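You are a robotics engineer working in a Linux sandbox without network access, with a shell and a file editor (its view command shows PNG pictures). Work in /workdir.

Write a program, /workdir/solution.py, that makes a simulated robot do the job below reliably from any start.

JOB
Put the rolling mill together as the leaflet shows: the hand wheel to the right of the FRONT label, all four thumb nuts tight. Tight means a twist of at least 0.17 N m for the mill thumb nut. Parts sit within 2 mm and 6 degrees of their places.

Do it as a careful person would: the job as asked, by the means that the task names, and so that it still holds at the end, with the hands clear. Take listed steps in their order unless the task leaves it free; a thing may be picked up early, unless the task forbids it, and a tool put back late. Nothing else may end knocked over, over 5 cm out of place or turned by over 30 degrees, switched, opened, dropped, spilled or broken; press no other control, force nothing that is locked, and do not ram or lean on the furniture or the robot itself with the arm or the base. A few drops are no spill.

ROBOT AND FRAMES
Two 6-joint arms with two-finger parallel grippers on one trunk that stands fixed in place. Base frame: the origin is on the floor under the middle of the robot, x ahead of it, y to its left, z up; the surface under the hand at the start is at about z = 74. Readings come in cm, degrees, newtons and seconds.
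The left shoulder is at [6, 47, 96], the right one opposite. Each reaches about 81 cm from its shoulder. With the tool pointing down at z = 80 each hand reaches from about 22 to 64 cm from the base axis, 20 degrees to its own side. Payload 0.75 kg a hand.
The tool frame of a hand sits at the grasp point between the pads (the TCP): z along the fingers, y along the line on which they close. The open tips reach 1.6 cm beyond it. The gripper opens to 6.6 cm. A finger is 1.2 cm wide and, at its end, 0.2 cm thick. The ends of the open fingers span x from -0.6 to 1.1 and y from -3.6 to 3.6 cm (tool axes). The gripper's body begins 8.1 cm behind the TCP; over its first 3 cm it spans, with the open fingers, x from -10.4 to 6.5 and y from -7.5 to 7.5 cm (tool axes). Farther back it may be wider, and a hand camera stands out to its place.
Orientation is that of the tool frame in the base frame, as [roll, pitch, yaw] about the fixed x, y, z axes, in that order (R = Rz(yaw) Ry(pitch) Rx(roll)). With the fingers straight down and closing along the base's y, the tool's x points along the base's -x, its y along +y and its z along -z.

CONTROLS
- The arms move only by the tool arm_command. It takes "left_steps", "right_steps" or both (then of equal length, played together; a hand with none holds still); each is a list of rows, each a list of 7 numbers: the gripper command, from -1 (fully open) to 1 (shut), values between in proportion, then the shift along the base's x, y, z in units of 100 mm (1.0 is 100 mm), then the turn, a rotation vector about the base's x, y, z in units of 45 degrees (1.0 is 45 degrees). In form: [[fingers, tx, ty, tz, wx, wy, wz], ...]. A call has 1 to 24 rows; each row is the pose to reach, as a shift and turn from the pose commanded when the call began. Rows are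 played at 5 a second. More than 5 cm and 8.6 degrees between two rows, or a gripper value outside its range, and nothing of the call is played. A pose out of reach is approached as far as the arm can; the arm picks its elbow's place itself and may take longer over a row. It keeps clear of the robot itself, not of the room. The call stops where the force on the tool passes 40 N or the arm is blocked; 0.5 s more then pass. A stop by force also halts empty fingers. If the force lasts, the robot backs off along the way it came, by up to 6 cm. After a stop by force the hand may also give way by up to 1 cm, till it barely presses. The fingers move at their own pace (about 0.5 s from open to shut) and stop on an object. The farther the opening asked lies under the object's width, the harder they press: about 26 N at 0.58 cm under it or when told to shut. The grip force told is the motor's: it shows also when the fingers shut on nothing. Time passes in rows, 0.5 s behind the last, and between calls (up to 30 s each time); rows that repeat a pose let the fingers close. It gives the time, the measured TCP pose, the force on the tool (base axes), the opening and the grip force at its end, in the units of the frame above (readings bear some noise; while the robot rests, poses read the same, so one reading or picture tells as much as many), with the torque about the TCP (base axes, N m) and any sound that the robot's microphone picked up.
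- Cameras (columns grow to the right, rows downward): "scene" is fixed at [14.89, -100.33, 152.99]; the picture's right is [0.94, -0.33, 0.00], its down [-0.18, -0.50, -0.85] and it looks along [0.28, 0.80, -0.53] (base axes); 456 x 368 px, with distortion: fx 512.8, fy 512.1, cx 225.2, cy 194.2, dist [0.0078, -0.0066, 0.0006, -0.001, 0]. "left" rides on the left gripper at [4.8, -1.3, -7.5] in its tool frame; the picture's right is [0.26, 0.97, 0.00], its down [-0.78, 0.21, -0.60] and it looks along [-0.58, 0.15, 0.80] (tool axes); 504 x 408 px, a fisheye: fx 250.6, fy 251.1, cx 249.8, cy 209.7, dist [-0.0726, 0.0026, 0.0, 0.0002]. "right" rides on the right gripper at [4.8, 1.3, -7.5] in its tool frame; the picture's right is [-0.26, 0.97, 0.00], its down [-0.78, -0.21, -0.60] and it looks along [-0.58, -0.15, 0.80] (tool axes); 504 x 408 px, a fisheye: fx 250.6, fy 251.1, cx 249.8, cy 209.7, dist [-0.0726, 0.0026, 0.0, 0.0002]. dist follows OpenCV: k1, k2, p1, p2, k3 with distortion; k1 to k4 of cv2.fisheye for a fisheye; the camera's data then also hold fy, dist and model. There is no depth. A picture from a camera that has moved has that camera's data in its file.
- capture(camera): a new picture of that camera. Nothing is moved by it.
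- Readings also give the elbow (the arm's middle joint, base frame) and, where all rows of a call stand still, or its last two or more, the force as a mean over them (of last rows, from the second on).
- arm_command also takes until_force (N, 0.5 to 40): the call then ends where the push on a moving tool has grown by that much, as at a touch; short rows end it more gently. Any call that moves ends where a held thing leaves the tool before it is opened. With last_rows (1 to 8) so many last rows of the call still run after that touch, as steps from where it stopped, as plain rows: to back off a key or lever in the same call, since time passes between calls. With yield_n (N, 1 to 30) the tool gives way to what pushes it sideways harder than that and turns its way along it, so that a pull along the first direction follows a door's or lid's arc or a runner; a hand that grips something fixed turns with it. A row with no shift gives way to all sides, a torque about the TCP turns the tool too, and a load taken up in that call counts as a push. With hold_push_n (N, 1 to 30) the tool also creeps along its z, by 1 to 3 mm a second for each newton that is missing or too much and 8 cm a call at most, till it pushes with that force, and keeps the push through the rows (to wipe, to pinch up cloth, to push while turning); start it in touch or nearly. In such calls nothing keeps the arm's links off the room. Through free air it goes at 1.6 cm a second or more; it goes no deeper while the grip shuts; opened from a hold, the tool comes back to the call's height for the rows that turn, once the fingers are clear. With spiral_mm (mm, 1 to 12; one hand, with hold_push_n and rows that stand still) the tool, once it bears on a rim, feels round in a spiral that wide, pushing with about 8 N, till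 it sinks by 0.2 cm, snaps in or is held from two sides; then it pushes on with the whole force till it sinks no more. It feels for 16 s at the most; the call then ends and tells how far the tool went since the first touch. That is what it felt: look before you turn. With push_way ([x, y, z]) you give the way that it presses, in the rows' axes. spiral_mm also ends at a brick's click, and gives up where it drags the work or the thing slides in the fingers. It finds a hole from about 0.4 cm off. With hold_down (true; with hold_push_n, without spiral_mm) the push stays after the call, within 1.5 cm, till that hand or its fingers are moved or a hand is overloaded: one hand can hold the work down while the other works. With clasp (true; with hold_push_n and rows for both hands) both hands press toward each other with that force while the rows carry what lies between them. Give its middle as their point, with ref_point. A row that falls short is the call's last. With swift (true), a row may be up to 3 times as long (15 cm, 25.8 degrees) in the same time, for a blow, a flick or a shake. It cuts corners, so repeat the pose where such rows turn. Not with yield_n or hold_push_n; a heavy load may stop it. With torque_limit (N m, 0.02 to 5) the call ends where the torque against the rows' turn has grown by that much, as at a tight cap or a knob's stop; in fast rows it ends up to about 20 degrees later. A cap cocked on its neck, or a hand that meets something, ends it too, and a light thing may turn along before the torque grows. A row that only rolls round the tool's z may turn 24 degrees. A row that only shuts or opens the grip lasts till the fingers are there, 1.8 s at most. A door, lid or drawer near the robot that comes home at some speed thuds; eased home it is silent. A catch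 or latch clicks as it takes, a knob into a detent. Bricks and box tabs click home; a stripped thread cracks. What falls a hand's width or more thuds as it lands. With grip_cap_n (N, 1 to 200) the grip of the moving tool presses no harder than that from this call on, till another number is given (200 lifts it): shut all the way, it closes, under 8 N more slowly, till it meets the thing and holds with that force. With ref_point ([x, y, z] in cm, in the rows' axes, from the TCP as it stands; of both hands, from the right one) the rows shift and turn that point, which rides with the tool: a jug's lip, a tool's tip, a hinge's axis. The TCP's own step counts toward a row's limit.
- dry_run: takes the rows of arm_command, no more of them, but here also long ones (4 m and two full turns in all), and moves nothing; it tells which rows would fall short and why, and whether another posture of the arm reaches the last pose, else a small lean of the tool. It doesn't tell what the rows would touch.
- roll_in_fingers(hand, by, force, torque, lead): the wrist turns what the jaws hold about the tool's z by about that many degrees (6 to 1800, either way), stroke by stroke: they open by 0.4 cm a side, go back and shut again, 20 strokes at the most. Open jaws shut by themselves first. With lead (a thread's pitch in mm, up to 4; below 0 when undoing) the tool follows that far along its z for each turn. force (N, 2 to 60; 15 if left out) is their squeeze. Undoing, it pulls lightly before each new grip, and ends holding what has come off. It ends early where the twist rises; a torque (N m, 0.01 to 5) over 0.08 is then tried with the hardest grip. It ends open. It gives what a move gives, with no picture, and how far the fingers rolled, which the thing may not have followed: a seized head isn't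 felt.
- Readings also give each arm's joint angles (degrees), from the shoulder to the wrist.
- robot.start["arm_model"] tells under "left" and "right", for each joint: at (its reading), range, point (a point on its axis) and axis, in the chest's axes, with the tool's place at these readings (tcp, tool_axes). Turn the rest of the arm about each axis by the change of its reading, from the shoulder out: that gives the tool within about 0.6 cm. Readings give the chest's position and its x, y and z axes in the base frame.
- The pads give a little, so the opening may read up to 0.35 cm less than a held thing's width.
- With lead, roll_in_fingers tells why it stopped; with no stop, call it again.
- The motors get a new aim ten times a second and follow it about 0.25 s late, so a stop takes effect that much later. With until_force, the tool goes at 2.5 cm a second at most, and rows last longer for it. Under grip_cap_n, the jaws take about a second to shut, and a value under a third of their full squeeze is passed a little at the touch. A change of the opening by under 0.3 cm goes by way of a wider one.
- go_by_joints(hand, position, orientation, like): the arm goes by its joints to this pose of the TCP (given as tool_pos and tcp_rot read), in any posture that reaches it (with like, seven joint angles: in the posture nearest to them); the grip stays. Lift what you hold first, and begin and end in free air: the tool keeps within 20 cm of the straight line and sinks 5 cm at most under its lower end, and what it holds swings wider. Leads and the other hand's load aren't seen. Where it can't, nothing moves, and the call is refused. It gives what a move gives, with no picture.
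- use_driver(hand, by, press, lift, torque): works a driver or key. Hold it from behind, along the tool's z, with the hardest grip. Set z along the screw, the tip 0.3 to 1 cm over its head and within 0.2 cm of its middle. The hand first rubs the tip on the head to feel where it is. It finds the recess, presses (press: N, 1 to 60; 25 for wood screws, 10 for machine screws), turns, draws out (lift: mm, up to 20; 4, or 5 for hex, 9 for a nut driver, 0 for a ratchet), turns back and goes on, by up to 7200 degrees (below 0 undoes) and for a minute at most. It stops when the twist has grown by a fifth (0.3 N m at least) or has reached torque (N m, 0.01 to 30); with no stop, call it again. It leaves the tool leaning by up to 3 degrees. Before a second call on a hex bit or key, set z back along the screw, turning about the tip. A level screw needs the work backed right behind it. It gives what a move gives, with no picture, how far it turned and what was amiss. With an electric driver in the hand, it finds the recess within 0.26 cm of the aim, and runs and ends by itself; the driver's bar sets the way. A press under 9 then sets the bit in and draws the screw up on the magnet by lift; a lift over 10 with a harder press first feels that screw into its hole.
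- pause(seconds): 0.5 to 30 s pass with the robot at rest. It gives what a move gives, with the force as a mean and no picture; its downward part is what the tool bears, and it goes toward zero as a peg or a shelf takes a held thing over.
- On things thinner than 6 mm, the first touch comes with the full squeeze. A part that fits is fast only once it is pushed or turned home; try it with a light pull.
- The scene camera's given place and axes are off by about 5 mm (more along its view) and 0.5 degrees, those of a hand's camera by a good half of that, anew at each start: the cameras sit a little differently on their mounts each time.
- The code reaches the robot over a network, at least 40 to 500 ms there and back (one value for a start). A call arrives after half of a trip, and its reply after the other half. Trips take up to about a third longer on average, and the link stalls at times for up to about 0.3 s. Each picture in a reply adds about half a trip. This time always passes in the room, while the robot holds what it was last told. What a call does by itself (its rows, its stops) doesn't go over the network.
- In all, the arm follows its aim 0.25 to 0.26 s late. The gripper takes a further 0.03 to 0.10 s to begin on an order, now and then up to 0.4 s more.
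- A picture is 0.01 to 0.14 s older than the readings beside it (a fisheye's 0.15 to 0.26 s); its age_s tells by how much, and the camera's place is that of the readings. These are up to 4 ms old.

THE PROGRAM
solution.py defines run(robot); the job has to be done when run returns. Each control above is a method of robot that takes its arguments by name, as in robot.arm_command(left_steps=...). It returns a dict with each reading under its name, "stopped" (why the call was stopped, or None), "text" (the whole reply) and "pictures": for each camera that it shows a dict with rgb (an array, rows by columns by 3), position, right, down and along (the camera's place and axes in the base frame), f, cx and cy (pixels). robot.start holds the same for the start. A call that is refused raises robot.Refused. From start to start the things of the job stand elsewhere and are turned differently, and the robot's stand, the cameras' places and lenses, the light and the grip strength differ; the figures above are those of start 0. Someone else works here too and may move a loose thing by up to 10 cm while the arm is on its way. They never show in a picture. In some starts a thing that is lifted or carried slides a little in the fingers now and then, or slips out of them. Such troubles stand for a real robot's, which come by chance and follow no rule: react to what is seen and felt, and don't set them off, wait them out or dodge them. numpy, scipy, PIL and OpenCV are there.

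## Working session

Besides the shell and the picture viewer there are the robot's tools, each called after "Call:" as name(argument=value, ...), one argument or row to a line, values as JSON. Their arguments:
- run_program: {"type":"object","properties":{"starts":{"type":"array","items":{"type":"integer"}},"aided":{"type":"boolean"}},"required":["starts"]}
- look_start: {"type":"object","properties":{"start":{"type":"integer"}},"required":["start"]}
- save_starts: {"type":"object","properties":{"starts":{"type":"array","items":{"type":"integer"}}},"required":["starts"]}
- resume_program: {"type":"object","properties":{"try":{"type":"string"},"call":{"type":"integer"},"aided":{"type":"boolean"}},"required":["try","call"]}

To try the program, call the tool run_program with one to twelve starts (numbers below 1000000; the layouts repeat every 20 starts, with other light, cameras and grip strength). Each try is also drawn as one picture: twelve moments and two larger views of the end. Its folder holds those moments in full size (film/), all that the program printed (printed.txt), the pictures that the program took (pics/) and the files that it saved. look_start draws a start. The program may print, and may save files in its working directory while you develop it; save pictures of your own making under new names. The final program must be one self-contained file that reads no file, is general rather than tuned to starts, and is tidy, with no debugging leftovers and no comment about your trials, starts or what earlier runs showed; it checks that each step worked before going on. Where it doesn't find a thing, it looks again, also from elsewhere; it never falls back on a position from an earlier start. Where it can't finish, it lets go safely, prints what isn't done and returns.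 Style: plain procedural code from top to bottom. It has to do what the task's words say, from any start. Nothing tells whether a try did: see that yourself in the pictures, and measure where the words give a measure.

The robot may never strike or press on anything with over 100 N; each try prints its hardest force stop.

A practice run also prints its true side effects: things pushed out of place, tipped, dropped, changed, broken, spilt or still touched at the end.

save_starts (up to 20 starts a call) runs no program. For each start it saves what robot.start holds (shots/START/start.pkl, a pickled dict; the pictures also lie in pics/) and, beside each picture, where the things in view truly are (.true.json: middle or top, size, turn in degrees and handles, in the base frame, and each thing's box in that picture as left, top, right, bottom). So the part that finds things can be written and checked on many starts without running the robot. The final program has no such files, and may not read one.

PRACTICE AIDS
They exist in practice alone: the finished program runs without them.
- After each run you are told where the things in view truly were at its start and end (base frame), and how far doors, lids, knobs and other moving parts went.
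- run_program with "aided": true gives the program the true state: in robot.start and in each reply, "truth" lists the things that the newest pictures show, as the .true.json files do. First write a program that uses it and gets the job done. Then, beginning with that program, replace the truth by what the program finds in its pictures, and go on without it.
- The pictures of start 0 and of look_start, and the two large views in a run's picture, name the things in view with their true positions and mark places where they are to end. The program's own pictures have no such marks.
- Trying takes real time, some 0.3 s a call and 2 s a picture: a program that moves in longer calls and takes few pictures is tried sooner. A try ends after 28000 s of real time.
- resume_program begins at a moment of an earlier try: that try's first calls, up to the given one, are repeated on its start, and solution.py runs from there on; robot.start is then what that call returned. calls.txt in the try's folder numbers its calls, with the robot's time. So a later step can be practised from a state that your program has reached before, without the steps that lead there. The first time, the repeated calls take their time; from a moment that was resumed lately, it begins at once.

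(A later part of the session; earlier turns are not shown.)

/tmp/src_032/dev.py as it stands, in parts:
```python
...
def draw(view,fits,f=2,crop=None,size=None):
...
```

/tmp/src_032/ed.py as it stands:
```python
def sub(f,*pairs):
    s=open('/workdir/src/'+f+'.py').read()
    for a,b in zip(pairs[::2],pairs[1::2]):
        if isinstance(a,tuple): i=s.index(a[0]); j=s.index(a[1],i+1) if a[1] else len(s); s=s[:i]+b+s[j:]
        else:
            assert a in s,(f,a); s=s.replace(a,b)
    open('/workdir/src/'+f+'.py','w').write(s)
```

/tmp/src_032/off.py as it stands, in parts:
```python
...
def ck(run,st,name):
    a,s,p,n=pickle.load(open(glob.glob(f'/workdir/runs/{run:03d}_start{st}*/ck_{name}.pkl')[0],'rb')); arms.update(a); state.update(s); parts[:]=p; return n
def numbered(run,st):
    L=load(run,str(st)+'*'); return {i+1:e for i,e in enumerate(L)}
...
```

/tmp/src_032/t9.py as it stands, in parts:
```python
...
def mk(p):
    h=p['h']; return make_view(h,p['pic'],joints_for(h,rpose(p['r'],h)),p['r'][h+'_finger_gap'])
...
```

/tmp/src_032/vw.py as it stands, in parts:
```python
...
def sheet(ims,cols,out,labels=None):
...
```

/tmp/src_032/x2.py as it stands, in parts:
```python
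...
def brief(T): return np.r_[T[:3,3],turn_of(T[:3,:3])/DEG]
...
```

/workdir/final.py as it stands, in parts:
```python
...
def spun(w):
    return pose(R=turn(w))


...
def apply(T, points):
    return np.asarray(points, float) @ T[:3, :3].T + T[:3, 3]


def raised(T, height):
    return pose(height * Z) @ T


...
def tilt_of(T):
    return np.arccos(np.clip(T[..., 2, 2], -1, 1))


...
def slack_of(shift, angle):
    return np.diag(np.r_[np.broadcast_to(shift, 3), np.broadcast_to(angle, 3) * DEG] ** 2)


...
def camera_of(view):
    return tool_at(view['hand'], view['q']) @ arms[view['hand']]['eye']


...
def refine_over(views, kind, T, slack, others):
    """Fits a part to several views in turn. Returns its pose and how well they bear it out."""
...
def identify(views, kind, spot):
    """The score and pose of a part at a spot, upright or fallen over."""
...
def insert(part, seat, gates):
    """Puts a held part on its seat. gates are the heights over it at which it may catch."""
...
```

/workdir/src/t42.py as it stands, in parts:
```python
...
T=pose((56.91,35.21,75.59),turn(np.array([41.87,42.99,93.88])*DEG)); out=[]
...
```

```bash
cd /workdir/src; sed -n 25,31p p7_sight.py; sed -n 55,92p p2c_parts.py; cat off.py; cat show.py; cat x2.py | head -80; cat sol_mix.py
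```

```text
def with_teeth_turned(kind, guesses):
    """Guessed poses, and for a gear also those a third of a tooth to either side."""
    return [T @ spun(Z * angle * DEG) for T in guesses for angle in ((0, -7.5, 7.5) if kind == 'gear' else (0,))]


    return shape(*zip(*[rod(spun(-90 * DEG * X), *step) for step in steps]))


def cog(teeth, low):
    """Edges and solids of a toothed disc."""
    root, tip = 0.15 * teeth - 0.3, 0.15 * teeth + 0.25
    tooth = [(root, -0.32, 0), (tip, -0.09, 0), (tip, 0.09, 0), (root, 0.32, 0)]
    rim = np.vstack([apply(spun(Z * 2 * np.pi * k / teeth), tooth)[:, :2] for k in range(teeth)])
    bars = [np.array([(*s * p, z) for p in rim[k:k + 4] for s in (1, -1) for z in (low, low + 0.8)])
            for k in range(0, 2 * teeth, 4)]
    return [plate(rim, low, low + 0.8, 0.02, IRON, 0.3)], [drum(0, 0, low, low + 0.8, root)] + bars


def gear_shape():
    edges, solids = cog(16, -1.0)
    edges += [ring(0, 0, 1.0, 1.0, 1, 0.04, ANY), barrel(0, 0, -0.2, 1.0, 1.0, ANY), ring(0, 0, -0.2, 1.0, 1, 0, ANY),
              ring(0, 0, 1.0, 0.41, 1, 0, ANY, bore=True)]
    return shape(edges, solids + [drum(0, 0, -0.2, 1.0, 1.0)])


def handle_shape():
    edges, solids = cog(12, -2.4)
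    bar_edges, bar = rod(pose(1.56 * Z, turn(90 * DEG * Y)), -3.4, 3.4, 0.535, 0.2, RED)
    edges += [ring(0, 0, 2.4, 0.8, 1, 0.2, IRON), barrel(0, 0, -1.6, 2.4, 0.8, IRON), bar_edges]
    return shape(edges, solids + [drum(0, 0, -1.6, 2.4, 0.8), bar])


def yoke_shape():
    edges = [plate(letter_h(5.4, 5.4, 1.49, 3.02), -1.35, -0.65, 0.01, GREEN, 0.4)]
    edges += [ring(*stud, -0.65, 0.355, 1, 0, ANY, bore=True) for stud in STUDS]
    solids = [box((-1.49, 1.49), (-5.4, 5.4), (-1.35, -0.65))]
    solids += [box((-5.4, 5.4), (3.02 * j, 5.4 * j), (-1.35, -0.65)) for j in (1, -1)]
    for y in (-4.2, 0, 4.2):
        edges += [ring(0, y, -0.44, 0.89, 1, 0.02, STEEL), barrel(0, y, -0.44, 1.28, 0.34, STEEL),
                  ring(0, y, 1.28, 0.34, 1, 0.12, STEEL)]
        solids += [drum(0, y, -0.65, -0.44, 0.89), drum(0, y, -0.44, 1.28, 0.34)]
    return shape(edges, solids)

from t9 import *
import dev
dev.brief=brief; dev.BASE=[0]; dev.LOG=[]
def ck(run,st,name):
    a,s,p,n=pickle.load(open(glob.glob(f'/workdir/runs/{run:03d}_start{st}*/ck_{name}.pkl')[0],'rb')); arms.update(a); state.update(s); parts[:]=p; return n
def numbered(run,st):
    L=load(run,str(st)+'*'); return {i+1:e for i,e in enumerate(L)}
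def moves(run,st,base,a,b,h='left'):
    L=numbered(run,st)
    for n in range(a,b+1):
        e=L[n-base]; r=e['r']
        if e['kind']=='move': print(n,r['clock'],len(e['k'].get(h+'_steps',[])),r[h+'_tool_pos'],r[h+'_force'],r[h+'_wrist_torque'],r[h+'_finger_gap'],r[h+'_finger_force'],r[h+'_joint angles'][-1])
def aims_of(L):
    cmd={'left':None,'right':None}; out=[]
    for n,e in L.items():
        if e['kind']!='move': continue
        k,r=e['k'],e['r']
        if e['name']=='go_by_joints': cmd[k['hand']]=pose(k['position'],Rotation.from_euler('xyz',k['orientation'],True).as_matrix()); continue
        h='left' if 'left_steps' in k else 'right'
        if r['stopped'] or 'out of reach' in r['text']: cmd[h]=None
        if cmd[h] is None: continue
        row=np.array(k[h+'_steps'][-1]); cmd[h]=pose(cmd[h][:3,3]+10*row[1:4],turn(row[4:]*45*DEG)@cmd[h][:3,:3])
        state['reading']=r; out.append((n,h,joints_for(h,cmd[h]),joints(h),np.r_[r[h+'_force'],100*np.array(r[h+'_wrist_torque'])],r[h+'_finger_gap'],r[h+'_finger_force']))
    return out
# show.py RUN START "call numbers" [size] [crop margin]
from dev import *
D=pickle.load(open(glob.glob(f'/workdir/runs/{int(sys.argv[1]):03d}_start{sys.argv[2]}*/draw.pkl')[0],'rb')); G={}
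for v,r in D: G.setdefault(v['n'],(v,[]))[1].append(r)
ix=[max(k for k in G if k<=i) for i in eval('['+sys.argv[3]+']')]; size=int(sys.argv[4]) if len(sys.argv)>4 else 400
sheet([draw(*G[i],crop=int(sys.argv[5]) if len(sys.argv)>5 else 15,size=size) for i in ix],min(len(ix),1600//size),'a.png',ix)
from truth import layout,KIND
def brief(T): return np.r_[T[:3,3],turn_of(T[:3,:3])/DEG]
def true_pose(t):
    k=t['kind']; return pose(np.array(t['centre'])+(k=='wheel')*.9*Y,turn(Z*(t['yaw']+(0 if k in('gear','handle') else 90))*DEG))
def true_F(s): return np.array([t['centre'] for t in layout(s) if t['kind']=='roller'][0])-[8.7,21,3.1]
def true_of(part):
    t=min((t for t in state.get('truth') or () if KIND.get(t['name'])==part['kind']),key=lambda t:length(t['centre']-part['pose'][:3,3]),default=None)
    return t and (t['centre'],t['yaw'],t['tilt'])
exec(open('/workdir/src/live.py').read())
whole=run
rng=np.random.default_rng(START); DROP=[0]
real_play,real_travel=play,travel
def travel(hand,T):
    load=arms[hand]['load']
    DROP[0]=bool(load) and START%2==1 and state['tries']==0 and rng.random()<{'gear':.7,'handle':.8,'nut':.4}.get(load['kind'],.3)
    try: real_travel(hand,T)
    finally: DROP[0]=0
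def play(hand,aims,**o):
    if DROP[0] and len(aims)>4:
        DROP[0]=0; arm=arms[hand]; load=arm['load']; k=int(rng.integers(2,max(3,min(len(aims)-4,20)))); rec=state['robot']
        class W:
            Refused=rec.Refused
            def arm_command(s,**kw):
                for r in kw[hand+'_steps'][k:]: r[0]=-1
                return rec.arm_command(**kw)
        state['robot']=W()
        try: real_play(hand,aims[:k+3])
        finally: state['robot']=rec
        note('DROPPED',load['kind'],k,len(aims),brief(held_pose(load))[:3]); return real_play(hand,[arm['aim']]*3)
    return real_play(hand,aims,**o)
real_near=search_near
def search_near(kind):
    real_near(kind); p={'kind':kind,'pose':state['last seen'][kind]*[[1],[1],[0],[1]]+pose(75*Z)-np.eye(4)}
    note('LANDED',kind,true_of(p),'missing',missing(kind),brief(parts[-1]['pose'])[:3],round(tilt_of(parts[-1]['pose'])/DEG))
def run(robot):
  try: whole(Rec(robot))
  except Exception: note(traceback.format_exc())
  finally: save()
```

```bash
cd /workdir/src; export OMP_NUM_THREADS=1 OPENBLAS_NUM_THREADS=1; cat > /tmp/e.py <<'E'
import sys; sys.path.insert(0,'/workdir/src')
from ed import sub
sub('p8_find', """    points, up = apply(T, SHAPES[kind]['cloud']), T[:3, :3] @ np.round(0.53 * T[2, :3])
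""", """    points, up = apply(T, SHAPES[kind]['cloud']), T[:3, :3] @ np.round(0.53 * T[2, :3] * (Z if kind == 'handle' else 1))
""")
E
python3 /tmp/e.py; cat t9.py | head -30; cat t42.py | head -40; sed -n 1,25p p7_sight.py; cat live.py
```

```text
from dev import *
exec(open('x2.py').read())
STARTS=(100,101,103,104,107,109,110,111,134,117,118,122)
CAL=pickle.load(open('cal14.pkl','rb'))
def mk(p):
    h=p['h']; return make_view(h,p['pic'],joints_for(h,rpose(p['r'],h)),p['r'][h+'_finger_gap'])
if __name__=='__main__':
  out={}; col=[]
  for s in STARTS:
    P=pics(14,s)
    for h in SIDE: arms[h]={'error':np.zeros(9),'eye':CAL[s]['arms'][h]['eye']}
    V=[mk(p) for p in P if p['tag']=='survey']; M=pose(true_F(s)); S=[]
    for v in [V[i] for i in (4,13,2,11,3,12,5,14,6,15,7,16,8,17,1,10)]:
        r=locate(v,'frame',M,slack_of(1.5,4),2.4)
        if r['score']>.35 and r['count']>40:
            S.append((v['hand'],v['q'],inv(tool_at(v['hand'],v['q']))@r['pose'],r['slack'])); M=calibrate_arms(S,M)
    fr=[dict(kind='frame',pose=M)]; found=[]; dz=[]
    for p in P:
        if p['tag'][0]!='close': continue
        t=min(layout(s),key=lambda t:length(true_pose(t)[:3,3]-p['tag'][2])); k=t['kind']; G=M@pose(-true_F(s))@true_pose(t); tl=t['tilt']*(k not in('wheel','roller'))
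        if tl>60: continue
        r=locate(mk(p),k,G,slack_of(.7,(tl+1,tl+1,4)),1.5,fr); found.append((k,r['pose'],r['score'],tl,(r['pose']-G)[:3,3]))
    print(s,len(S),round(state['residual'],2),(arms['left']['error'][:6]/DEG).round(1),M[:2,3])
    out[s]=dict(arms={h:dict(a) for h,a in arms.items()},mill=M,found=found)
  pickle.dump(out,open('cal14.pkl','wb'))
  for k in SHAPES:
    F=[f for s in out for f in out[s]['found'] if f[0]==k and f[3]<3]
    if F: D=np.array([f[4] for f in F]); print(k,len(F),np.percentile([f[2] for f in F],[0,10,50]),np.median(D,0),D.std(0),np.array([f[2] for s in out for f in out[s]['found'] if f[0]==k and f[3]>=3]))
from off import *
ck(39,213,0); L=numbered(39,213); ks=[k for k in range(119,128) if L[k]['kind']=='pic']; V=[mk(L[k]) for k in ks[-2:]]
T=pose((56.91,35.21,75.59),turn(np.array([41.87,42.99,93.88])*DEG)); out=[]
others=neighbours(T[:3,3]); print([(o['kind'],brief(o['pose'])) for o in others if o['kind']=='double'])
for v in V:
    c=camera_of(v); r=fit(v,SHAPES['nut'],inv(c)@T,slack_of(.1,1),screens_in(v,others),(2,)); print(ks,r['score'],r['count'],length(r['pose'][:3,3]))
from PIL import Image
W=np.hstack([v['rgb'] for v in V]).copy()
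for j,v in enumerate(V):
    p=shown(v,T[None,:3,3])[0][0]; cv2.circle(W,(int(p[0])+504*j,int(p[1])),14,(255,0,255),1)
Image.fromarray(W).save('../v/a.png')
state['last seen']={'nut':T}
print(spots_of(V,'nut',[p for p in parts if p['kind'] not in ('board',)])[:8])


# ---------------------------------------------------------------- seeing where things are

def look(hand):
    view = make_view(hand, state['robot'].capture(camera=hand)['pictures'][hand], joints(hand), gap_of(hand))
    arms[hand]['lens'] = view['lens']
    view['n'] = BASE[0] + len(LOG)  # dev
    return view


def camera_of(view):
    return tool_at(view['hand'], view['q']) @ arms[view['hand']]['eye']


def screens_in(view, things):
    back = inv(camera_of(view))
    return [f for thing in things for f in faces_in(back @ thing['pose'], SHAPES[thing['kind']]['faces'])]


def neighbours(point, without=None):
    """The things that may stand in the way of a view of a point."""
    return [part for part in parts if part is not without and part['kind'] != 'board'
            and length(part['pose'][:2, 3] - point[:2]) < (9 if part['seat'] is None else 25)]

# development loader: runs the parts in one namespace and records everything
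import os,sys,pickle,time,traceback
sys.path.insert(0,'/workdir/src')
os.environ['OMP_NUM_THREADS']=os.environ['OPENBLAS_NUM_THREADS']='1'
for f in open('/workdir/src/order.txt').read().split(): exec(compile(open(f'/workdir/src/{f}.py').read(),f'/workdir/src/{f}.py','exec'))
cv2.setNumThreads(1)
np.set_printoptions(precision=2,suppress=True,linewidth=200)
LOG=[]; OUT=open('out.txt','w'); START=int(os.getcwd().split('start')[-1].split('_')[0]); T0=time.time()
BASE=[0]
def note(*a): print('[%d %.0fs]'%(BASE[0]+len(LOG),time.time()-T0),*a,file=OUT,flush=True)
class Rec:
    def __init__(s,robot): s.r=robot; s.start=robot.start; s.Refused=robot.Refused
    def __getattr__(s,name):
        def f(**k):
            r=getattr(s.r,name)(**k)
            if name=='capture':
                LOG.append(dict(kind='pic',h=k['camera'],pic=r['pictures'][k['camera']],r=state['reading'],truth=r.get('truth'),tag=state.get('tag',''))); state['truth']=r.get('truth')
            else:
                LOG.append(dict(kind='move',name=name,k=k,r=r,tag=state.get('tag','')))
                extra=[l for l in r['text'].split('\n') if not l.startswith(('clock','left_','right_','chest','stops so far','stopped','left joints allow','right joints allow'))]
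                if r['stopped'] or extra: note('   !!',name,(r['stopped'] or '')[:150],extra)
            return r
        return f
DRAW=[]
def save():
    pickle.dump(LOG,open('log.pkl','wb')); pickle.dump(DRAW,open('draw.pkl','wb'))
def checkpoint(name):
    pickle.dump((arms,{k:v for k,v in state.items() if k!='robot'},parts,BASE[0]+len(LOG)),open(f'ck_{name}.pkl','wb')); note('CHECKPOINT',name,'cpu %.0f'%time.process_time(),'clock',state['reading']['clock'])
def restore(robot,run,name):
    import glob
    a,s,p,BASE[0]=pickle.load(open(glob.glob(f'/workdir/runs/{run:03d}_start{START}*/ck_{name}.pkl')[0],'rb')); arms.update(a); state.update(s); parts[:]=p; state.update(robot=Rec(robot),reading=robot.start if 'left_tool_pos' in robot.start else s['reading'])
    for a in arms.values(): a.setdefault('force',0*Z)
FIRST=[0]
```

```bash
cd /workdir; grep -n "TROUBLE\|DROPPED\|LANDED\|find \|!!" runs/042_start213/out.txt | cut -c1-170 | tail -60; echo; grep -n "TROUBLE\|DROPPED\|LANDED\|find .*True\|!!" runs/042_start209/out.txt | cut -c1-170 | tail -70
```

```text
17:[56 102s] find nut False 0.65 [40.63 -9.41 75.48  0.79 -3.32  2.12]
18:[56 102s] find nut False 0.58 [40.91  7.93 75.4  -1.23 -6.38 -4.1 ]
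19:[56 104s] find double False 0.55 [ 33.87   3.07  75.97 -19.1  -10.79  56.48]
20:[56 107s] find double False 0.52 [ 56.29  33.24  76.22 -10.92  13.29 136.98]
21:[56 108s] find roller False 0.5 [63.77 22.79 77.88  0.85  5.59 -1.5 ]
39:[110 216s] DROPPED nut 4 10 [37.62 -5.19 78.34]
40:[111 217s] TROUBLE the nut slipped from the fingers
41:[122 236s] find nut True 0.73 [39.93 -4.29 75.61  0.66 -0.57  1.83]
42:[122 236s] LANDED nut None missing 0 [39.93 -4.29 75.5 ] 0
76:[194 374s]    !! arm_command  ["left hand out of reach, approached as far as the arm can: row 2 (row 2: the arm would meet the robot's body; short by 0.6 cm and 0.0 de
78:[197 380s]    !! arm_command  ["left hand out of reach, approached as far as the arm can: row 2 (row 2: the arm would meet the robot's body; short by 1.2 cm and 1.0 de
142:[276 497s]    !! arm_command  ['heard: thud']
143:[276 497s] DROPPED wheel 7 20 [51.28 16.56 96.5 ]
144:[277 498s] TROUBLE the wheel slipped from the fingers
147:[291 522s] find wheel True 0.57 [56.32 23.08 77.93  0.17 20.36 -0.45]
148:[291 522s] LANDED wheel None missing 0 [56.32 23.08 77.93] 20
189:[336 595s]    !! arm_command  ['heard: thud']
190:[336 595s] DROPPED double 9 23 [51.88 18.82 92.35]
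191:[337 596s] TROUBLE the double slipped from the fingers
193:[353 633s] find double True 0.62 [ 53.79  23.61  76.53  -0.15   0.05 139.53]
194:[353 633s] LANDED double None missing 0 [53.79 23.61 76.33] 0
326:[506 868s] DROPPED yoke 2 9 [58.42 -6.87 80.75]
327:[507 869s] TROUBLE the yoke slipped from the fingers
328:[521 900s] find yoke True 0.69 [ 61.83 -13.91  77.24   0.31   0.14  47.61]
329:[521 900s] LANDED yoke None missing 0 [ 61.83 -13.91  77.24] 0
333:[529 911s] TROUBLE the yoke was missed
334:[543 936s] find yoke True 0.69 [ 63.08 -12.45  77.1   -2.48  12.12  55.7 ]
335:[543 936s] LANDED yoke None missing 0 [ 63.08 -12.45  77.  ] 12
339:[552 947s] TROUBLE the yoke was missed
340:[565 972s] find yoke True 0.71 [ 64.3  -11.23  76.54   1.07   7.24  55.23]
341:[565 972s] LANDED yoke None missing 0 [ 64.3  -11.23  76.44] 7
355:[595 1016s] TROUBLE the yoke was missed
359:[612 1044s] find yoke True 0.67 [56.21  5.66 76.33 -0.07 -0.34 60.58]
360:[612 1044s] LANDED yoke None missing 0 [56.21  5.66 76.15] 0
408:[671 1141s]    !! arm_command  ['heard: thud']
409:[671 1141s] DROPPED nut 4 12 [45.02 20.6  92.67]
410:[672 1142s] TROUBLE the nut slipped from the fingers
412:[686 1175s] find nut True 0.58 [43.03 27.86 75.65  2.88 -4.78 -1.38]
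413:[686 1175s] LANDED nut None missing 0 [43.03 27.86 75.5 ] 0
480:[803 1446s]    !! arm_command stopped in row 13 (left hand): the torque grew by the amount asked; the commanded pose is now the measured one []
484:[824 1491s]    !! arm_command stopped in row 4 (left hand): the torque grew by the amount asked; the commanded pose is now the measured one []
487:[839 1526s]    !! arm_command stopped in row 12 (left hand): the torque grew by the amount asked; the commanded pose is now the measured one []
501:[889 1658s]    !! arm_command stopped in row 12 (left hand): the torque grew by the amount asked; the commanded pose is now the measured one []
504:[901 1689s]    !! arm_command stopped in row 10 (left hand): the torque grew by the amount asked; the commanded pose is now the measured one []
517:[942 1814s]    !! arm_command stopped in row 13 (left hand): the torque grew by the amount asked; the commanded pose is now the measured one []
520:[953 1835s]    !! arm_command stopped in row 3 (left hand): the torque grew by the amount asked; the commanded pose is now the measured one []
533:[992 1949s]    !! arm_command stopped in row 13 (left hand): the torque grew by the amount asked; the commanded pose is now the measured one []
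536:[1003 1977s]    !! arm_command stopped in row 13 (left hand): the torque grew by the amount asked; the commanded pose is now the measured one []
544:[1019 1995s]    !! arm_command  ['heard: thud']
545:[1019 1995s] DROPPED gear 7 23 [ 45.85 -19.12  92.77]
546:[1020 1996s] TROUBLE the gear slipped from the fingers
547:[1030 2014s] find gear True 0.54 [ 44.89 -25.    75.79  -0.12   0.22  17.37]
548:[1030 2014s] LANDED gear None missing 0 [ 44.89 -25.    75.81] 0
593:[1098 2123s]    !! arm_command  ['heard: thud']
594:[1098 2123s] DROPPED handle 4 33 [ 34.23 -18.23  96.01]
595:[1099 2124s] TROUBLE the handle slipped from the fingers
596:[1109 2139s] find handle True 0.52 [ 33.54 -19.18  76.92   0.28 -14.3   -0.94]
597:[1109 2139s] LANDED handle None missing 0 [ 33.54 -19.18  76.83] 14
600:[1115 2147s] TROUBLE the gear does not sit right
603:[1126 2165s] LANDED gear None missing 0 [41.48  4.1  87.29] 1

26:[61 111s] find gear True 0.6 [ 54.62 -31.23  75.06  -0.16   0.26   5.02]
31:[71 133s] DROPPED nut 9 19 [37.67 -4.23 82.9 ]
32:[72 134s] TROUBLE the nut slipped from the fingers
33:[85 156s] find nut True 0.67 [39.84  3.95 75.54 -0.56  1.09 -1.28]
34:[91 168s] find nut True 0.71 [38.73 -3.3  75.64  1.1  -0.98 -3.21]
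35:[91 168s] LANDED nut None missing 0 [38.73 -3.3  75.5 ] 0
82:[208 343s]    !! arm_command  ['heard: thud']
83:[208 343s] DROPPED bronze 11 23 [46.56 17.99 92.62]
84:[209 344s] TROUBLE the bronze slipped from the fingers
87:[228 377s] find bronze True 0.57 [ 48.58  25.77  75.51  -0.29  -0.43 145.83]
88:[228 377s] LANDED bronze None missing 0 [48.58 25.77 75.58] 0
122:[289 437s]    !! arm_command  ['heard: thud']
123:[289 437s] DROPPED bronze 9 17 [41.66 15.68 92.13]
124:[290 438s] TROUBLE the bronze slipped from the fingers
127:[311 472s] find bronze True 0.59 [50.98 20.15 75.55  0.09 -0.13  5.22]
128:[311 472s] LANDED bronze None missing 0 [50.98 20.15 75.59] 0
220:[415 639s] DROPPED double 15 27 [57.43 12.53 85.8 ]
221:[416 639s] TROUBLE the double slipped from the fingers
222:[430 666s] find double True 0.59 [ 59.22  13.49  76.37  -0.22   0.69 135.45]
223:[430 666s] LANDED double None missing 0 [59.22 13.49 76.33] 0
335:[561 855s]    !! arm_command  ['heard: thud']
336:[561 855s] DROPPED yoke 19 38 [51.56 -1.99 93.64]
337:[562 856s] TROUBLE the yoke slipped from the fingers
338:[573 878s] find yoke True 0.73 [53.95 -5.47 76.29  0.14 -0.3   1.05]
339:[573 878s] LANDED yoke None missing 0 [53.95 -5.47 76.19] 0
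343:[583 896s]    !! arm_command stopped in row 4 (left hand): the force on the tool passed its limit at 40 N (the readings are from after the stop); the commanded pose i
344:[583 896s] TROUBLE the arm was stopped on its way
345:[584 899s]    !! arm_command stopped in row 9 (left hand): the force on the tool passed its limit at 40 N (the readings are from after the stop); the commanded pose i
346:[586 901s]    !! arm_command stopped in row 6 (left hand): the force on the tool passed its limit at 40 N (the readings are from after the stop); the commanded pose i
347:[586 901s] TROUBLE the arm was stopped on its way
348:[587 904s]    !! arm_command stopped in row 9 (left hand): the force on the tool passed its limit at 40 N (the readings are from after the stop); the commanded pose i
456:[727 1131s]    !! arm_command  ['heard: thud']
457:[727 1131s] DROPPED nut 4 13 [42.49 21.96 92.61]
458:[728 1132s] TROUBLE the nut slipped from the fingers
460:[742 1161s] find nut True 0.63 [45.91 28.48 75.41 -1.73 -1.25  1.55]
461:[742 1161s] LANDED nut None missing 0 [45.91 28.48 75.5 ] 0
492:[805 1315s]    !! arm_command stopped in row 12 (left hand): the torque grew by the amount asked; the commanded pose is now the measured one []
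494:[813 1329s]    !! arm_command stopped in row 7 (left hand): the torque grew by the amount asked; the commanded pose is now the measured one []
508:[857 1450s]    !! arm_command stopped in row 12 (left hand): the torque grew by the amount asked; the commanded pose is now the measured one []
510:[864 1459s]    !! arm_command stopped in row 4 (left hand): the torque grew by the amount asked; the commanded pose is now the measured one []
523:[906 1582s]    !! arm_command stopped in row 14 (left hand): the torque grew by the amount asked; the commanded pose is now the measured one []
525:[913 1592s]    !! arm_command stopped in row 4 (left hand): the torque grew by the amount asked; the commanded pose is now the measured one []
538:[958 1721s]    !! arm_command stopped in row 13 (left hand): the torque grew by the amount asked; the commanded pose is now the measured one []
540:[968 1735s]    !! arm_command stopped in row 9 (left hand): the torque grew by the amount asked; the commanded pose is now the measured one []
548:[985 1752s]    !! arm_command  ['heard: thud']
549:[985 1752s] DROPPED gear 9 27 [47.38 -9.5  95.45]
550:[986 1753s] TROUBLE the gear slipped from the fingers
551:[996 1769s] find gear True 0.57 [ 48.08 -13.35  75.82   0.05   0.29   2.81]
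552:[996 1769s] LANDED gear None missing 0 [ 48.08 -13.35  75.8 ] 0
578:[1036 1813s] DROPPED gear 11 60 [ 55.96 -24.84  95.34]
579:[1037 1814s] TROUBLE the gear slipped from the fingers
580:[1047 1828s] find gear True 0.54 [ 55.72 -27.61  75.58  11.5    0.37  -2.14]
581:[1047 1828s] LANDED gear None missing 0 [ 55.72 -27.61  75.51] 12
610:[1093 1895s]    !! arm_command  ['heard: thud']
611:[1093 1895s] DROPPED handle 11 35 [ 37.64 -11.    94.38]
612:[1094 1896s] TROUBLE the handle slipped from the fingers
613:[1104 1909s] find handle True 0.3 [ 43.25 -16.96  76.33  64.04  97.22  64.7 ]
615:[1104 1909s] LANDED handle None missing 1 [39.41 13.84 87.35] 0
616:[1147 1956s] find handle True 0.31 [ 43.32 -16.82  76.27  63.92  96.28  64.51]
621:[1156 1966s] TROUBLE a handle was not found
623:[1172 1994s] find handle True 0.32 [ 43.24 -16.91  76.27  64.05  96.64  64.58]
624:[1172 1994s] LANDED handle None missing 0 [ 43.24 -16.91  76.85] 90
632:[1189 2014s] TROUBLE the handle was missed
633:[1199 2031s] find handle True 0.24 [ 43.14 -16.86  75.65  72.34  94.58  71.19]
635:[1199 2031s] LANDED handle None missing 1 [39.38 13.98 87.47] 1
636:[1242 2075s] find handle True 0.22 [ 43.18 -16.82  75.49  69.27  92.05  71.53]
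641:[1251 2086s] TROUBLE a handle was not found
643:[1266 2110s] find handle True 0.17 [ 43.15 -16.83  75.72  73.58  97.7   66.91]
645:[1266 2110s] LANDED handle None missing 0 [ 42.96 -16.99  76.23] 106
```

```bash
cd /workdir/src; export OMP_NUM_THREADS=1 OPENBLAS_NUM_THREADS=1; ls ../runs/042_start215/ck_*; sed -n '/^def plate/,/^def /p' p2_shapes.py; sed -n 33,118p p3_fit.py; grep -n "def draw" -A22 dev.py; grep -n "def sheet" -A10 dev.py
```

```text
../runs/042_start215/ck_0.pkl
../runs/042_start215/ck_1.pkl
../runs/042_start215/ck_10.pkl
../runs/042_start215/ck_11.pkl
../runs/042_start215/ck_12.pkl
../runs/042_start215/ck_13.pkl
../runs/042_start215/ck_14.pkl
../runs/042_start215/ck_15.pkl
../runs/042_start215/ck_16.pkl
../runs/042_start215/ck_17.pkl
../runs/042_start215/ck_18.pkl
../runs/042_start215/ck_19.pkl
../runs/042_start215/ck_2.pkl
../runs/042_start215/ck_20.pkl
../runs/042_start215/ck_3.pkl
../runs/042_start215/ck_4.pkl
../runs/042_start215/ck_5.pkl
../runs/042_start215/ck_6.pkl
../runs/042_start215/ck_7.pkl
../runs/042_start215/ck_8.pkl
../runs/042_start215/ck_9.pkl
def plate(corners, low, high, rounding, paint, spacing=0.22):
    closed = np.vstack([corners, corners[:1]])
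    return np.vstack([outline(closed, high, 1, rounding, paint, spacing),
                      outline(closed, low, -1, rounding, paint, spacing),
                      uprights(corners, low, high, rounding, paint, spacing)])


def moved(T, table):
def visible_edges(view, form, T, screens):
    """Edge samples of a shape at T (camera axes) that the view shows, with their pixels and outward normals."""
    e = form['edges']
    sight = unit(e[:, :3] - inv(T)[:3, 3])
    first, second = np.sum(e[:, 6:9] * sight, 1), np.sum(e[:, 9:12] * sight, 1)
    between = unit(e[:, 6:9] + e[:, 9:12])
    across = cross_rows(e[:, 3:6], sight)
    keep = (np.minimum(first, second) <= 0) & (length(across) > 0.2)
    across = unit(across) * np.where(np.sum(across * between, 1) < 0, -1, 1)[:, None]
    crease = np.maximum(first, second) < -0.05
    out = np.where(crease[:, None], between, across)
    points = e[:, :3] + e[:, 12:13] * out
    seen = apply(T, points)
    pixels = project(view['lens'], seen)
    column, row = np.clip(pixels.round().astype(int), 0, np.array(view['clear'].shape[::-1]) - 1).T
    keep = np.flatnonzero(keep & view['clear'][row, column])
    own = faces_in(T, form['faces'])
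    keep = keep[~hidden(apply(T, points[keep] + (0.03 + 0.5 * np.minimum(e[keep, 12:13], 0.1)) * out[keep]), own + screens)]
    along = project(view['lens'], seen[keep] + 0.01 * e[keep, 3:6] @ T[:3, :3].T) - pixels[keep]
    normals = unit(along[:, ::-1] * [1, -1])
    beside = seen[keep] + 0.012 * length(seen[keep])[:, None] * across[keep] @ T[:3, :3].T
    normals *= np.sign(np.sum(normals * (project(view['lens'], beside) - pixels[keep]), 1, keepdims=True))
    return {'points': points[keep], 'pixels': pixels[keep], 'normals': normals, 'paint': e[keep, 13].astype(int),
            'crease': crease[keep], 'rim': ~crease[keep] & ~hidden(4 * beside, own),
            'weight': np.minimum(1, 10 * length(along)), 'index': keep, 'out': out[keep]}


def read_pixels(image, pixels):
    return cv2.remap(image, pixels.astype(np.float32), None, cv2.INTER_LINEAR, borderMode=cv2.BORDER_REPLICATE)


def edge_candidates(view, edges, reach):
    """For each edge sample: offsets along its normal where the picture has an edge, and how well each suits."""
    offsets = np.arange(-reach - 2, reach + 3.0)
    normals = edges['normals'][:, None]
    line = edges['pixels'][:, None] + offsets[:, None] * normals
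    gx, gy = read_pixels(view['gx'], line), read_pixels(view['gy'], line)
    across = length(gx * normals[..., :1] + gy * normals[..., 1:])
    along = length(gy * normals[..., :1] - gx * normals[..., 1:])[:, 2:-2]
    before, here, after = across[:, 1:-3], across[:, 2:-2], across[:, 3:-1]
    where = offsets[2:-2] + np.clip(0.5 * (after - before) / np.maximum(2 * here - before - after, 1e-6), -0.5, 0.5)
    floor = read_pixels(view['floor'], line[:, 2:-2])
    strength = (here >= before) * (here > after) * here ** 2 / (here ** 2 + floor ** 2 + 2 * along ** 2)
    for paint in np.unique(edges['paint']):
        if paint < STEEL:
            rows = edges['paint'] == paint
            share = read_pixels(paint_map(view, paint), line[rows]) / 255
            inside, outside = np.maximum(share[:, :-4], share[:, 1:-3]), share[:, 4:]
            suits = np.where(edges['rim'][rows, None], inside * (1 - 0.8 * outside), np.maximum(inside, outside))
            strength[rows] *= 0.15 + 0.85 * suits
    return where, strength


def edge_rates(lens, T, points, normals):
    """Pixels of the points, and how far a step of the shape in its own axes moves each along its normal."""
    seen = apply(T, points)
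    pixels = project(lens, seen)
    shift = np.sum((project(lens, seen[:, None] + 1e-3 * T[:3, :3].T) - pixels[:, None]) * normals[:, None], 2) * 1e3
    return pixels, np.c_[shift, cross_rows(points, shift)]


def fit(view, form, guess, slack, screens=(), reaches=(6, 3, 2), start=None):
    """Fits a shape's edges to a view. guess is its pose in camera axes, slack the covariance of that guess.

    Returns the pose, the share of its edges that the picture bears out, their number and the covariance."""
    T, prior = guess if start is None else start, np.linalg.inv(slack)
    result = {'pose': T, 'score': 0.0, 'count': 0.0, 'slack': slack}
    for reach in reaches:
        edges = visible_edges(view, form, T, view['fingers'] + list(screens))
        if len(edges['points']) < 8:
            return result
        where, strength = edge_candidates(view, edges, reach + 1)
        for spread in np.array([0.6, 0.45, 0.35]) * reach:
            pixels, J = edge_rates(view['lens'], T, edges['points'], edges['normals'])
            miss = where - np.sum((pixels - edges['pixels']) * edges['normals'], 1)[:, None]
            pull = strength * np.exp(-0.5 * (miss / spread) ** 2)
            weight = edges['weight'] * pull.max(1) / max(spread, 0.7) ** 2
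            miss = np.sum(pull ** 2 * miss, 1) / (np.sum(pull ** 2, 1) + 1e-12)
            H = J.T @ (J * weight[:, None]) + prior
            T = stepped(T, np.linalg.solve(H, J.T @ (weight * miss) - prior @ step_of(inv(guess) @ T)))
        count = edges['weight'].sum()
        result = {'pose': T, 'score': edges['weight'] @ pull.max(1) / (count + 3), 'count': count,
                  'slack': np.linalg.inv(H)}
        result.update({'edges': edges, 'miss': miss + np.sum((pixels - edges['pixels']) * edges['normals'], 1), 'pull': pull.max(1)})  # dev
    return result

10:def draw(view,fits,f=2,crop=None,size=None):
11-    if crop is not None:
12-        P=np.vstack([r['edges']['pixels'] for r in fits if 'edges' in r]+[np.zeros((0,2))])
13-        if len(P)==0: P=np.array([[0,0],[504,408.]])
14-        c=(P.min(0)+P.max(0))/2; rad=int(np.ptp(P,axis=0).max()/2+crop); o=(c-rad).astype(int); f=size/(2*rad)
15-        im=cv2.resize(cv2.getRectSubPix(view['rgb'],(2*rad,2*rad),tuple((o+rad-.5).tolist())),(size,size),interpolation=cv2.INTER_CUBIC)
16-    else: im=up(view['rgb'],f); o=np.zeros(2)
17-    im=(255*(im/255.)**.75).astype(np.uint8)
18-    for r in fits:
19-        if 'edges' not in r: continue
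20-        for p,w in zip(project(view['lens'],apply(r['pose'],r['edges']['points'])),r['pull']):
21-            cv2.circle(im,tuple((((p-o+.5)*f-.5)*8).astype(int).tolist()),8,(0,255,255) if w>.3 else (255,0,255),-1,cv2.LINE_AA,3)
22-    return im[::-1,::-1]
23-def refine(obs,maker,free,iters=4,slack=None):
24-    """obs: list of [view,T]; fits dims"""
25-    import inspect
26-    par={k:v.default for k,v in inspect.signature(maker).parameters.items()}
27-    for it in range(iters):
28-        form=maker(**par); forms=[]
29-        for k in free:
30-            for eps in (1e-4,-1e-4):
31-                e=maker(**{**par,k:par[k]+eps})['edges']
32-                if e.shape==form['edges'].shape: break
```

```bash
cd /workdir/src; export OMP_NUM_THREADS=1 OPENBLAS_NUM_THREADS=1; cat > t43.py <<'E'
from off import *
out=[];names=[]; keep=[]
for run,st,calls,spot in ((42,215,(1015,1019),(47.57,-11.14,76.3)),(42,215,(1030,1032),(47.57,-11.14,76.3)),(42,209,(1101,1105),(43.25,-16.96,76.3)),(42,209,(1196,1200),(43.25,-16.96,76.3))):
    ck(run,st,20); L=numbered(run,st); ks=[k for k in range(*calls) if L[k]['kind']=='pic']; V=[mk(L[k]) for k in ks]; del L
    state['last seen']={'handle':0}; spot=np.array(spot)
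    sc,T=identify(V,'handle',spot); print(st,ks,round(sc,2),brief(T),tilt_of(T)/DEG)
    best=[]
    for a in range(-15,16,5):
      for b in (-8,0,8):
        for dz in (-.5,0,.5):
          best.append(refine_over(V,'handle',raised(T,dz)@spun(a*DEG*Z)@spun(b*DEG*X),slack_of(.6,10),[])+(a,b,dz))
    best.sort(key=lambda t:-t[0])
    for b in best[:4]: print('   ',round(b[0],2),brief(b[1]),round(tilt_of(b[1])/DEG),b[1][2,:3],b[2:])
    T=best[0][1]; keep.append((V,T,{h:dict(a) for h,a in arms.items()}))
    for v,k in zip(V,ks):
        r=fit(v,SHAPES['handle'],inv(camera_of(v))@T,slack_of(.2,2),[],(3,2)); out.append(draw(v,[r],crop=15,size=400)); names.append('%d %.2f'%(k,r['score']))
sheet(out,4,'a.png',names)
E
python3 t43.py
```

```text
215 [1015, 1018] 0.43 [ 47.57 -11.14  76.29  71.31  96.76  75.85] 106.24697053885414
    0.47 [ 47.62 -11.14  76.33  71.08  96.73  75.41] 106 [ 0.05  0.96 -0.28] (10, 8, 0)
    0.46 [ 47.62 -11.15  76.34  71.07  96.77  75.36] 106 [ 0.05  0.96 -0.28] (-15, 8, 0.5)
    0.46 [ 47.62 -11.14  76.33  71.04  96.7   75.4 ] 106 [ 0.05  0.96 -0.28] (-15, -8, 0.5)
    0.46 [ 47.62 -11.14  76.33  71.08  96.72  75.41] 106 [ 0.05  0.96 -0.28] (15, 0, -0.5)
215 [1031] 0.43 [ 47.55 -11.14  76.35  71.57  97.21  75.33] 106.80792136462287
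    0.47 [ 47.55 -11.14  76.35  71.58  97.22  75.32] 107 [ 0.06  0.96 -0.29] (5, 0, 0.5)
    0.47 [ 47.55 -11.14  76.34  71.56  97.19  75.36] 107 [ 0.06  0.96 -0.29] (0, -8, -0.5)
    0.47 [ 47.55 -11.14  76.35  71.58  97.21  75.32] 107 [ 0.06  0.96 -0.29] (-5, -8, 0.5)
    0.47 [ 47.55 -11.14  76.35  71.57  97.22  75.32] 107 [ 0.06  0.96 -0.29] (5, -8, 0.5)
209 [1102, 1104] 0.31 [ 43.19 -16.88  76.3   64.5   97.02  64.78] 106.72160818072402
    0.35 [ 43.19 -16.88  76.29  64.57  96.94  64.89] 107 [-0.13  0.95 -0.29] (15, 0, 0)
    0.35 [ 43.19 -16.88  76.29  64.52  96.98  64.83] 107 [-0.13  0.95 -0.29] (15, -8, 0)
    0.35 [ 43.19 -16.88  76.29  64.54  96.96  64.84] 107 [-0.13  0.95 -0.29] (10, 0, -0.5)
    0.35 [ 43.19 -16.88  76.29  64.5   97.    64.8 ] 107 [-0.13  0.95 -0.29] (10, -8, -0.5)
209 [1197, 1199] 0.24 [ 43.14 -16.86  75.66  72.34  94.64  71.1 ] 106.94574602039816
    0.39 [ 42.93 -17.    76.22  76.48  94.14  78.04] 106 [ 0.14  0.95 -0.28] (10, 8, -0.5)
    0.39 [ 42.93 -17.    76.21  76.36  94.13  78.03] 106 [ 0.14  0.95 -0.28] (5, -8, 0)
    0.39 [ 42.93 -17.    76.21  76.36  94.12  78.03] 106 [ 0.14  0.95 -0.28] (5, 0, 0)
    0.39 [ 42.93 -17.    76.21  76.37  94.13  78.03] 106 [ 0.14  0.95 -0.28] (0, 0, 0)
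```

View /workdir/v/a.png

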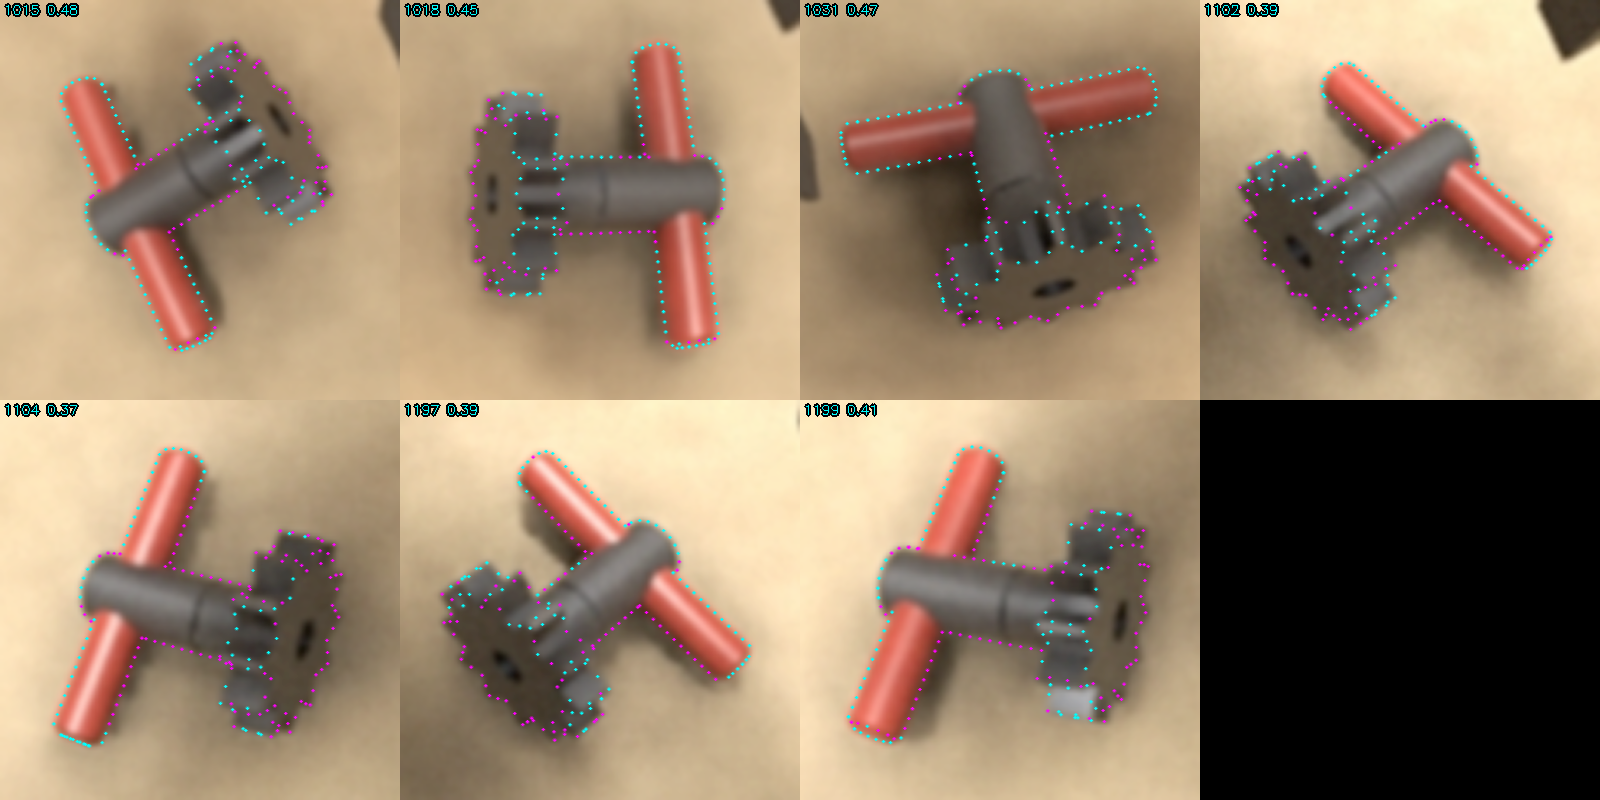

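```bash
cd /workdir; grep -h "find .* True" runs/03[89]_*/out.txt runs/04*/out.txt | awk '{print $4, $6}' | sort -k1,1 -k2,2n | awk '{a[$1]=a[$1]" "$2} END{for(k in a) print k":"a[k]}'; grep -n "find .* True 0\.\(2[5-9]\|3[0-3]\|3 \)" runs/03[89]_*/out.txt runs/04*/out.txt | cut -c1-140
```

```text
yoke: 0.67 0.69 0.69 0.71 0.73
cap: 0.45 0.47 0.52 0.53 0.58 0.6 0.6 0.6 0.6 0.61 0.61 0.61 0.61 0.62 0.62 0.62 0.62 0.63 0.63 0.63 0.64 0.64 0.7
wheel: 0.49 0.57 0.59
nut: 0.5 0.58 0.58 0.62 0.63 0.63 0.67 0.68 0.69 0.71 0.73
bronze: 0.57 0.58 0.59
gear: 0.05 0.08 0.42 0.42 0.42 0.45 0.51 0.54 0.54 0.57 0.6 0.61 0.61
double: 0.16 0.26 0.36 0.59 0.61 0.62
handle: 0.17 0.2 0.22 0.22 0.24 0.3 0.31 0.32 0.43 0.52
runs/039_start210/out.txt:25:[64 130s]   find double True 0.26 [ 48.66  33.37  76.04 -26.47  -0.2  116.11]
runs/042_start209/out.txt:613:[1104 1909s] find handle True 0.3 [ 43.25 -16.96  76.33  64.04  97.22  64.7 ]
runs/042_start209/out.txt:616:[1147 1956s] find handle True 0.31 [ 43.32 -16.82  76.27  63.92  96.28  64.51]
runs/042_start209/out.txt:623:[1172 1994s] find handle True 0.32 [ 43.24 -16.91  76.27  64.05  96.64  64.58]
```

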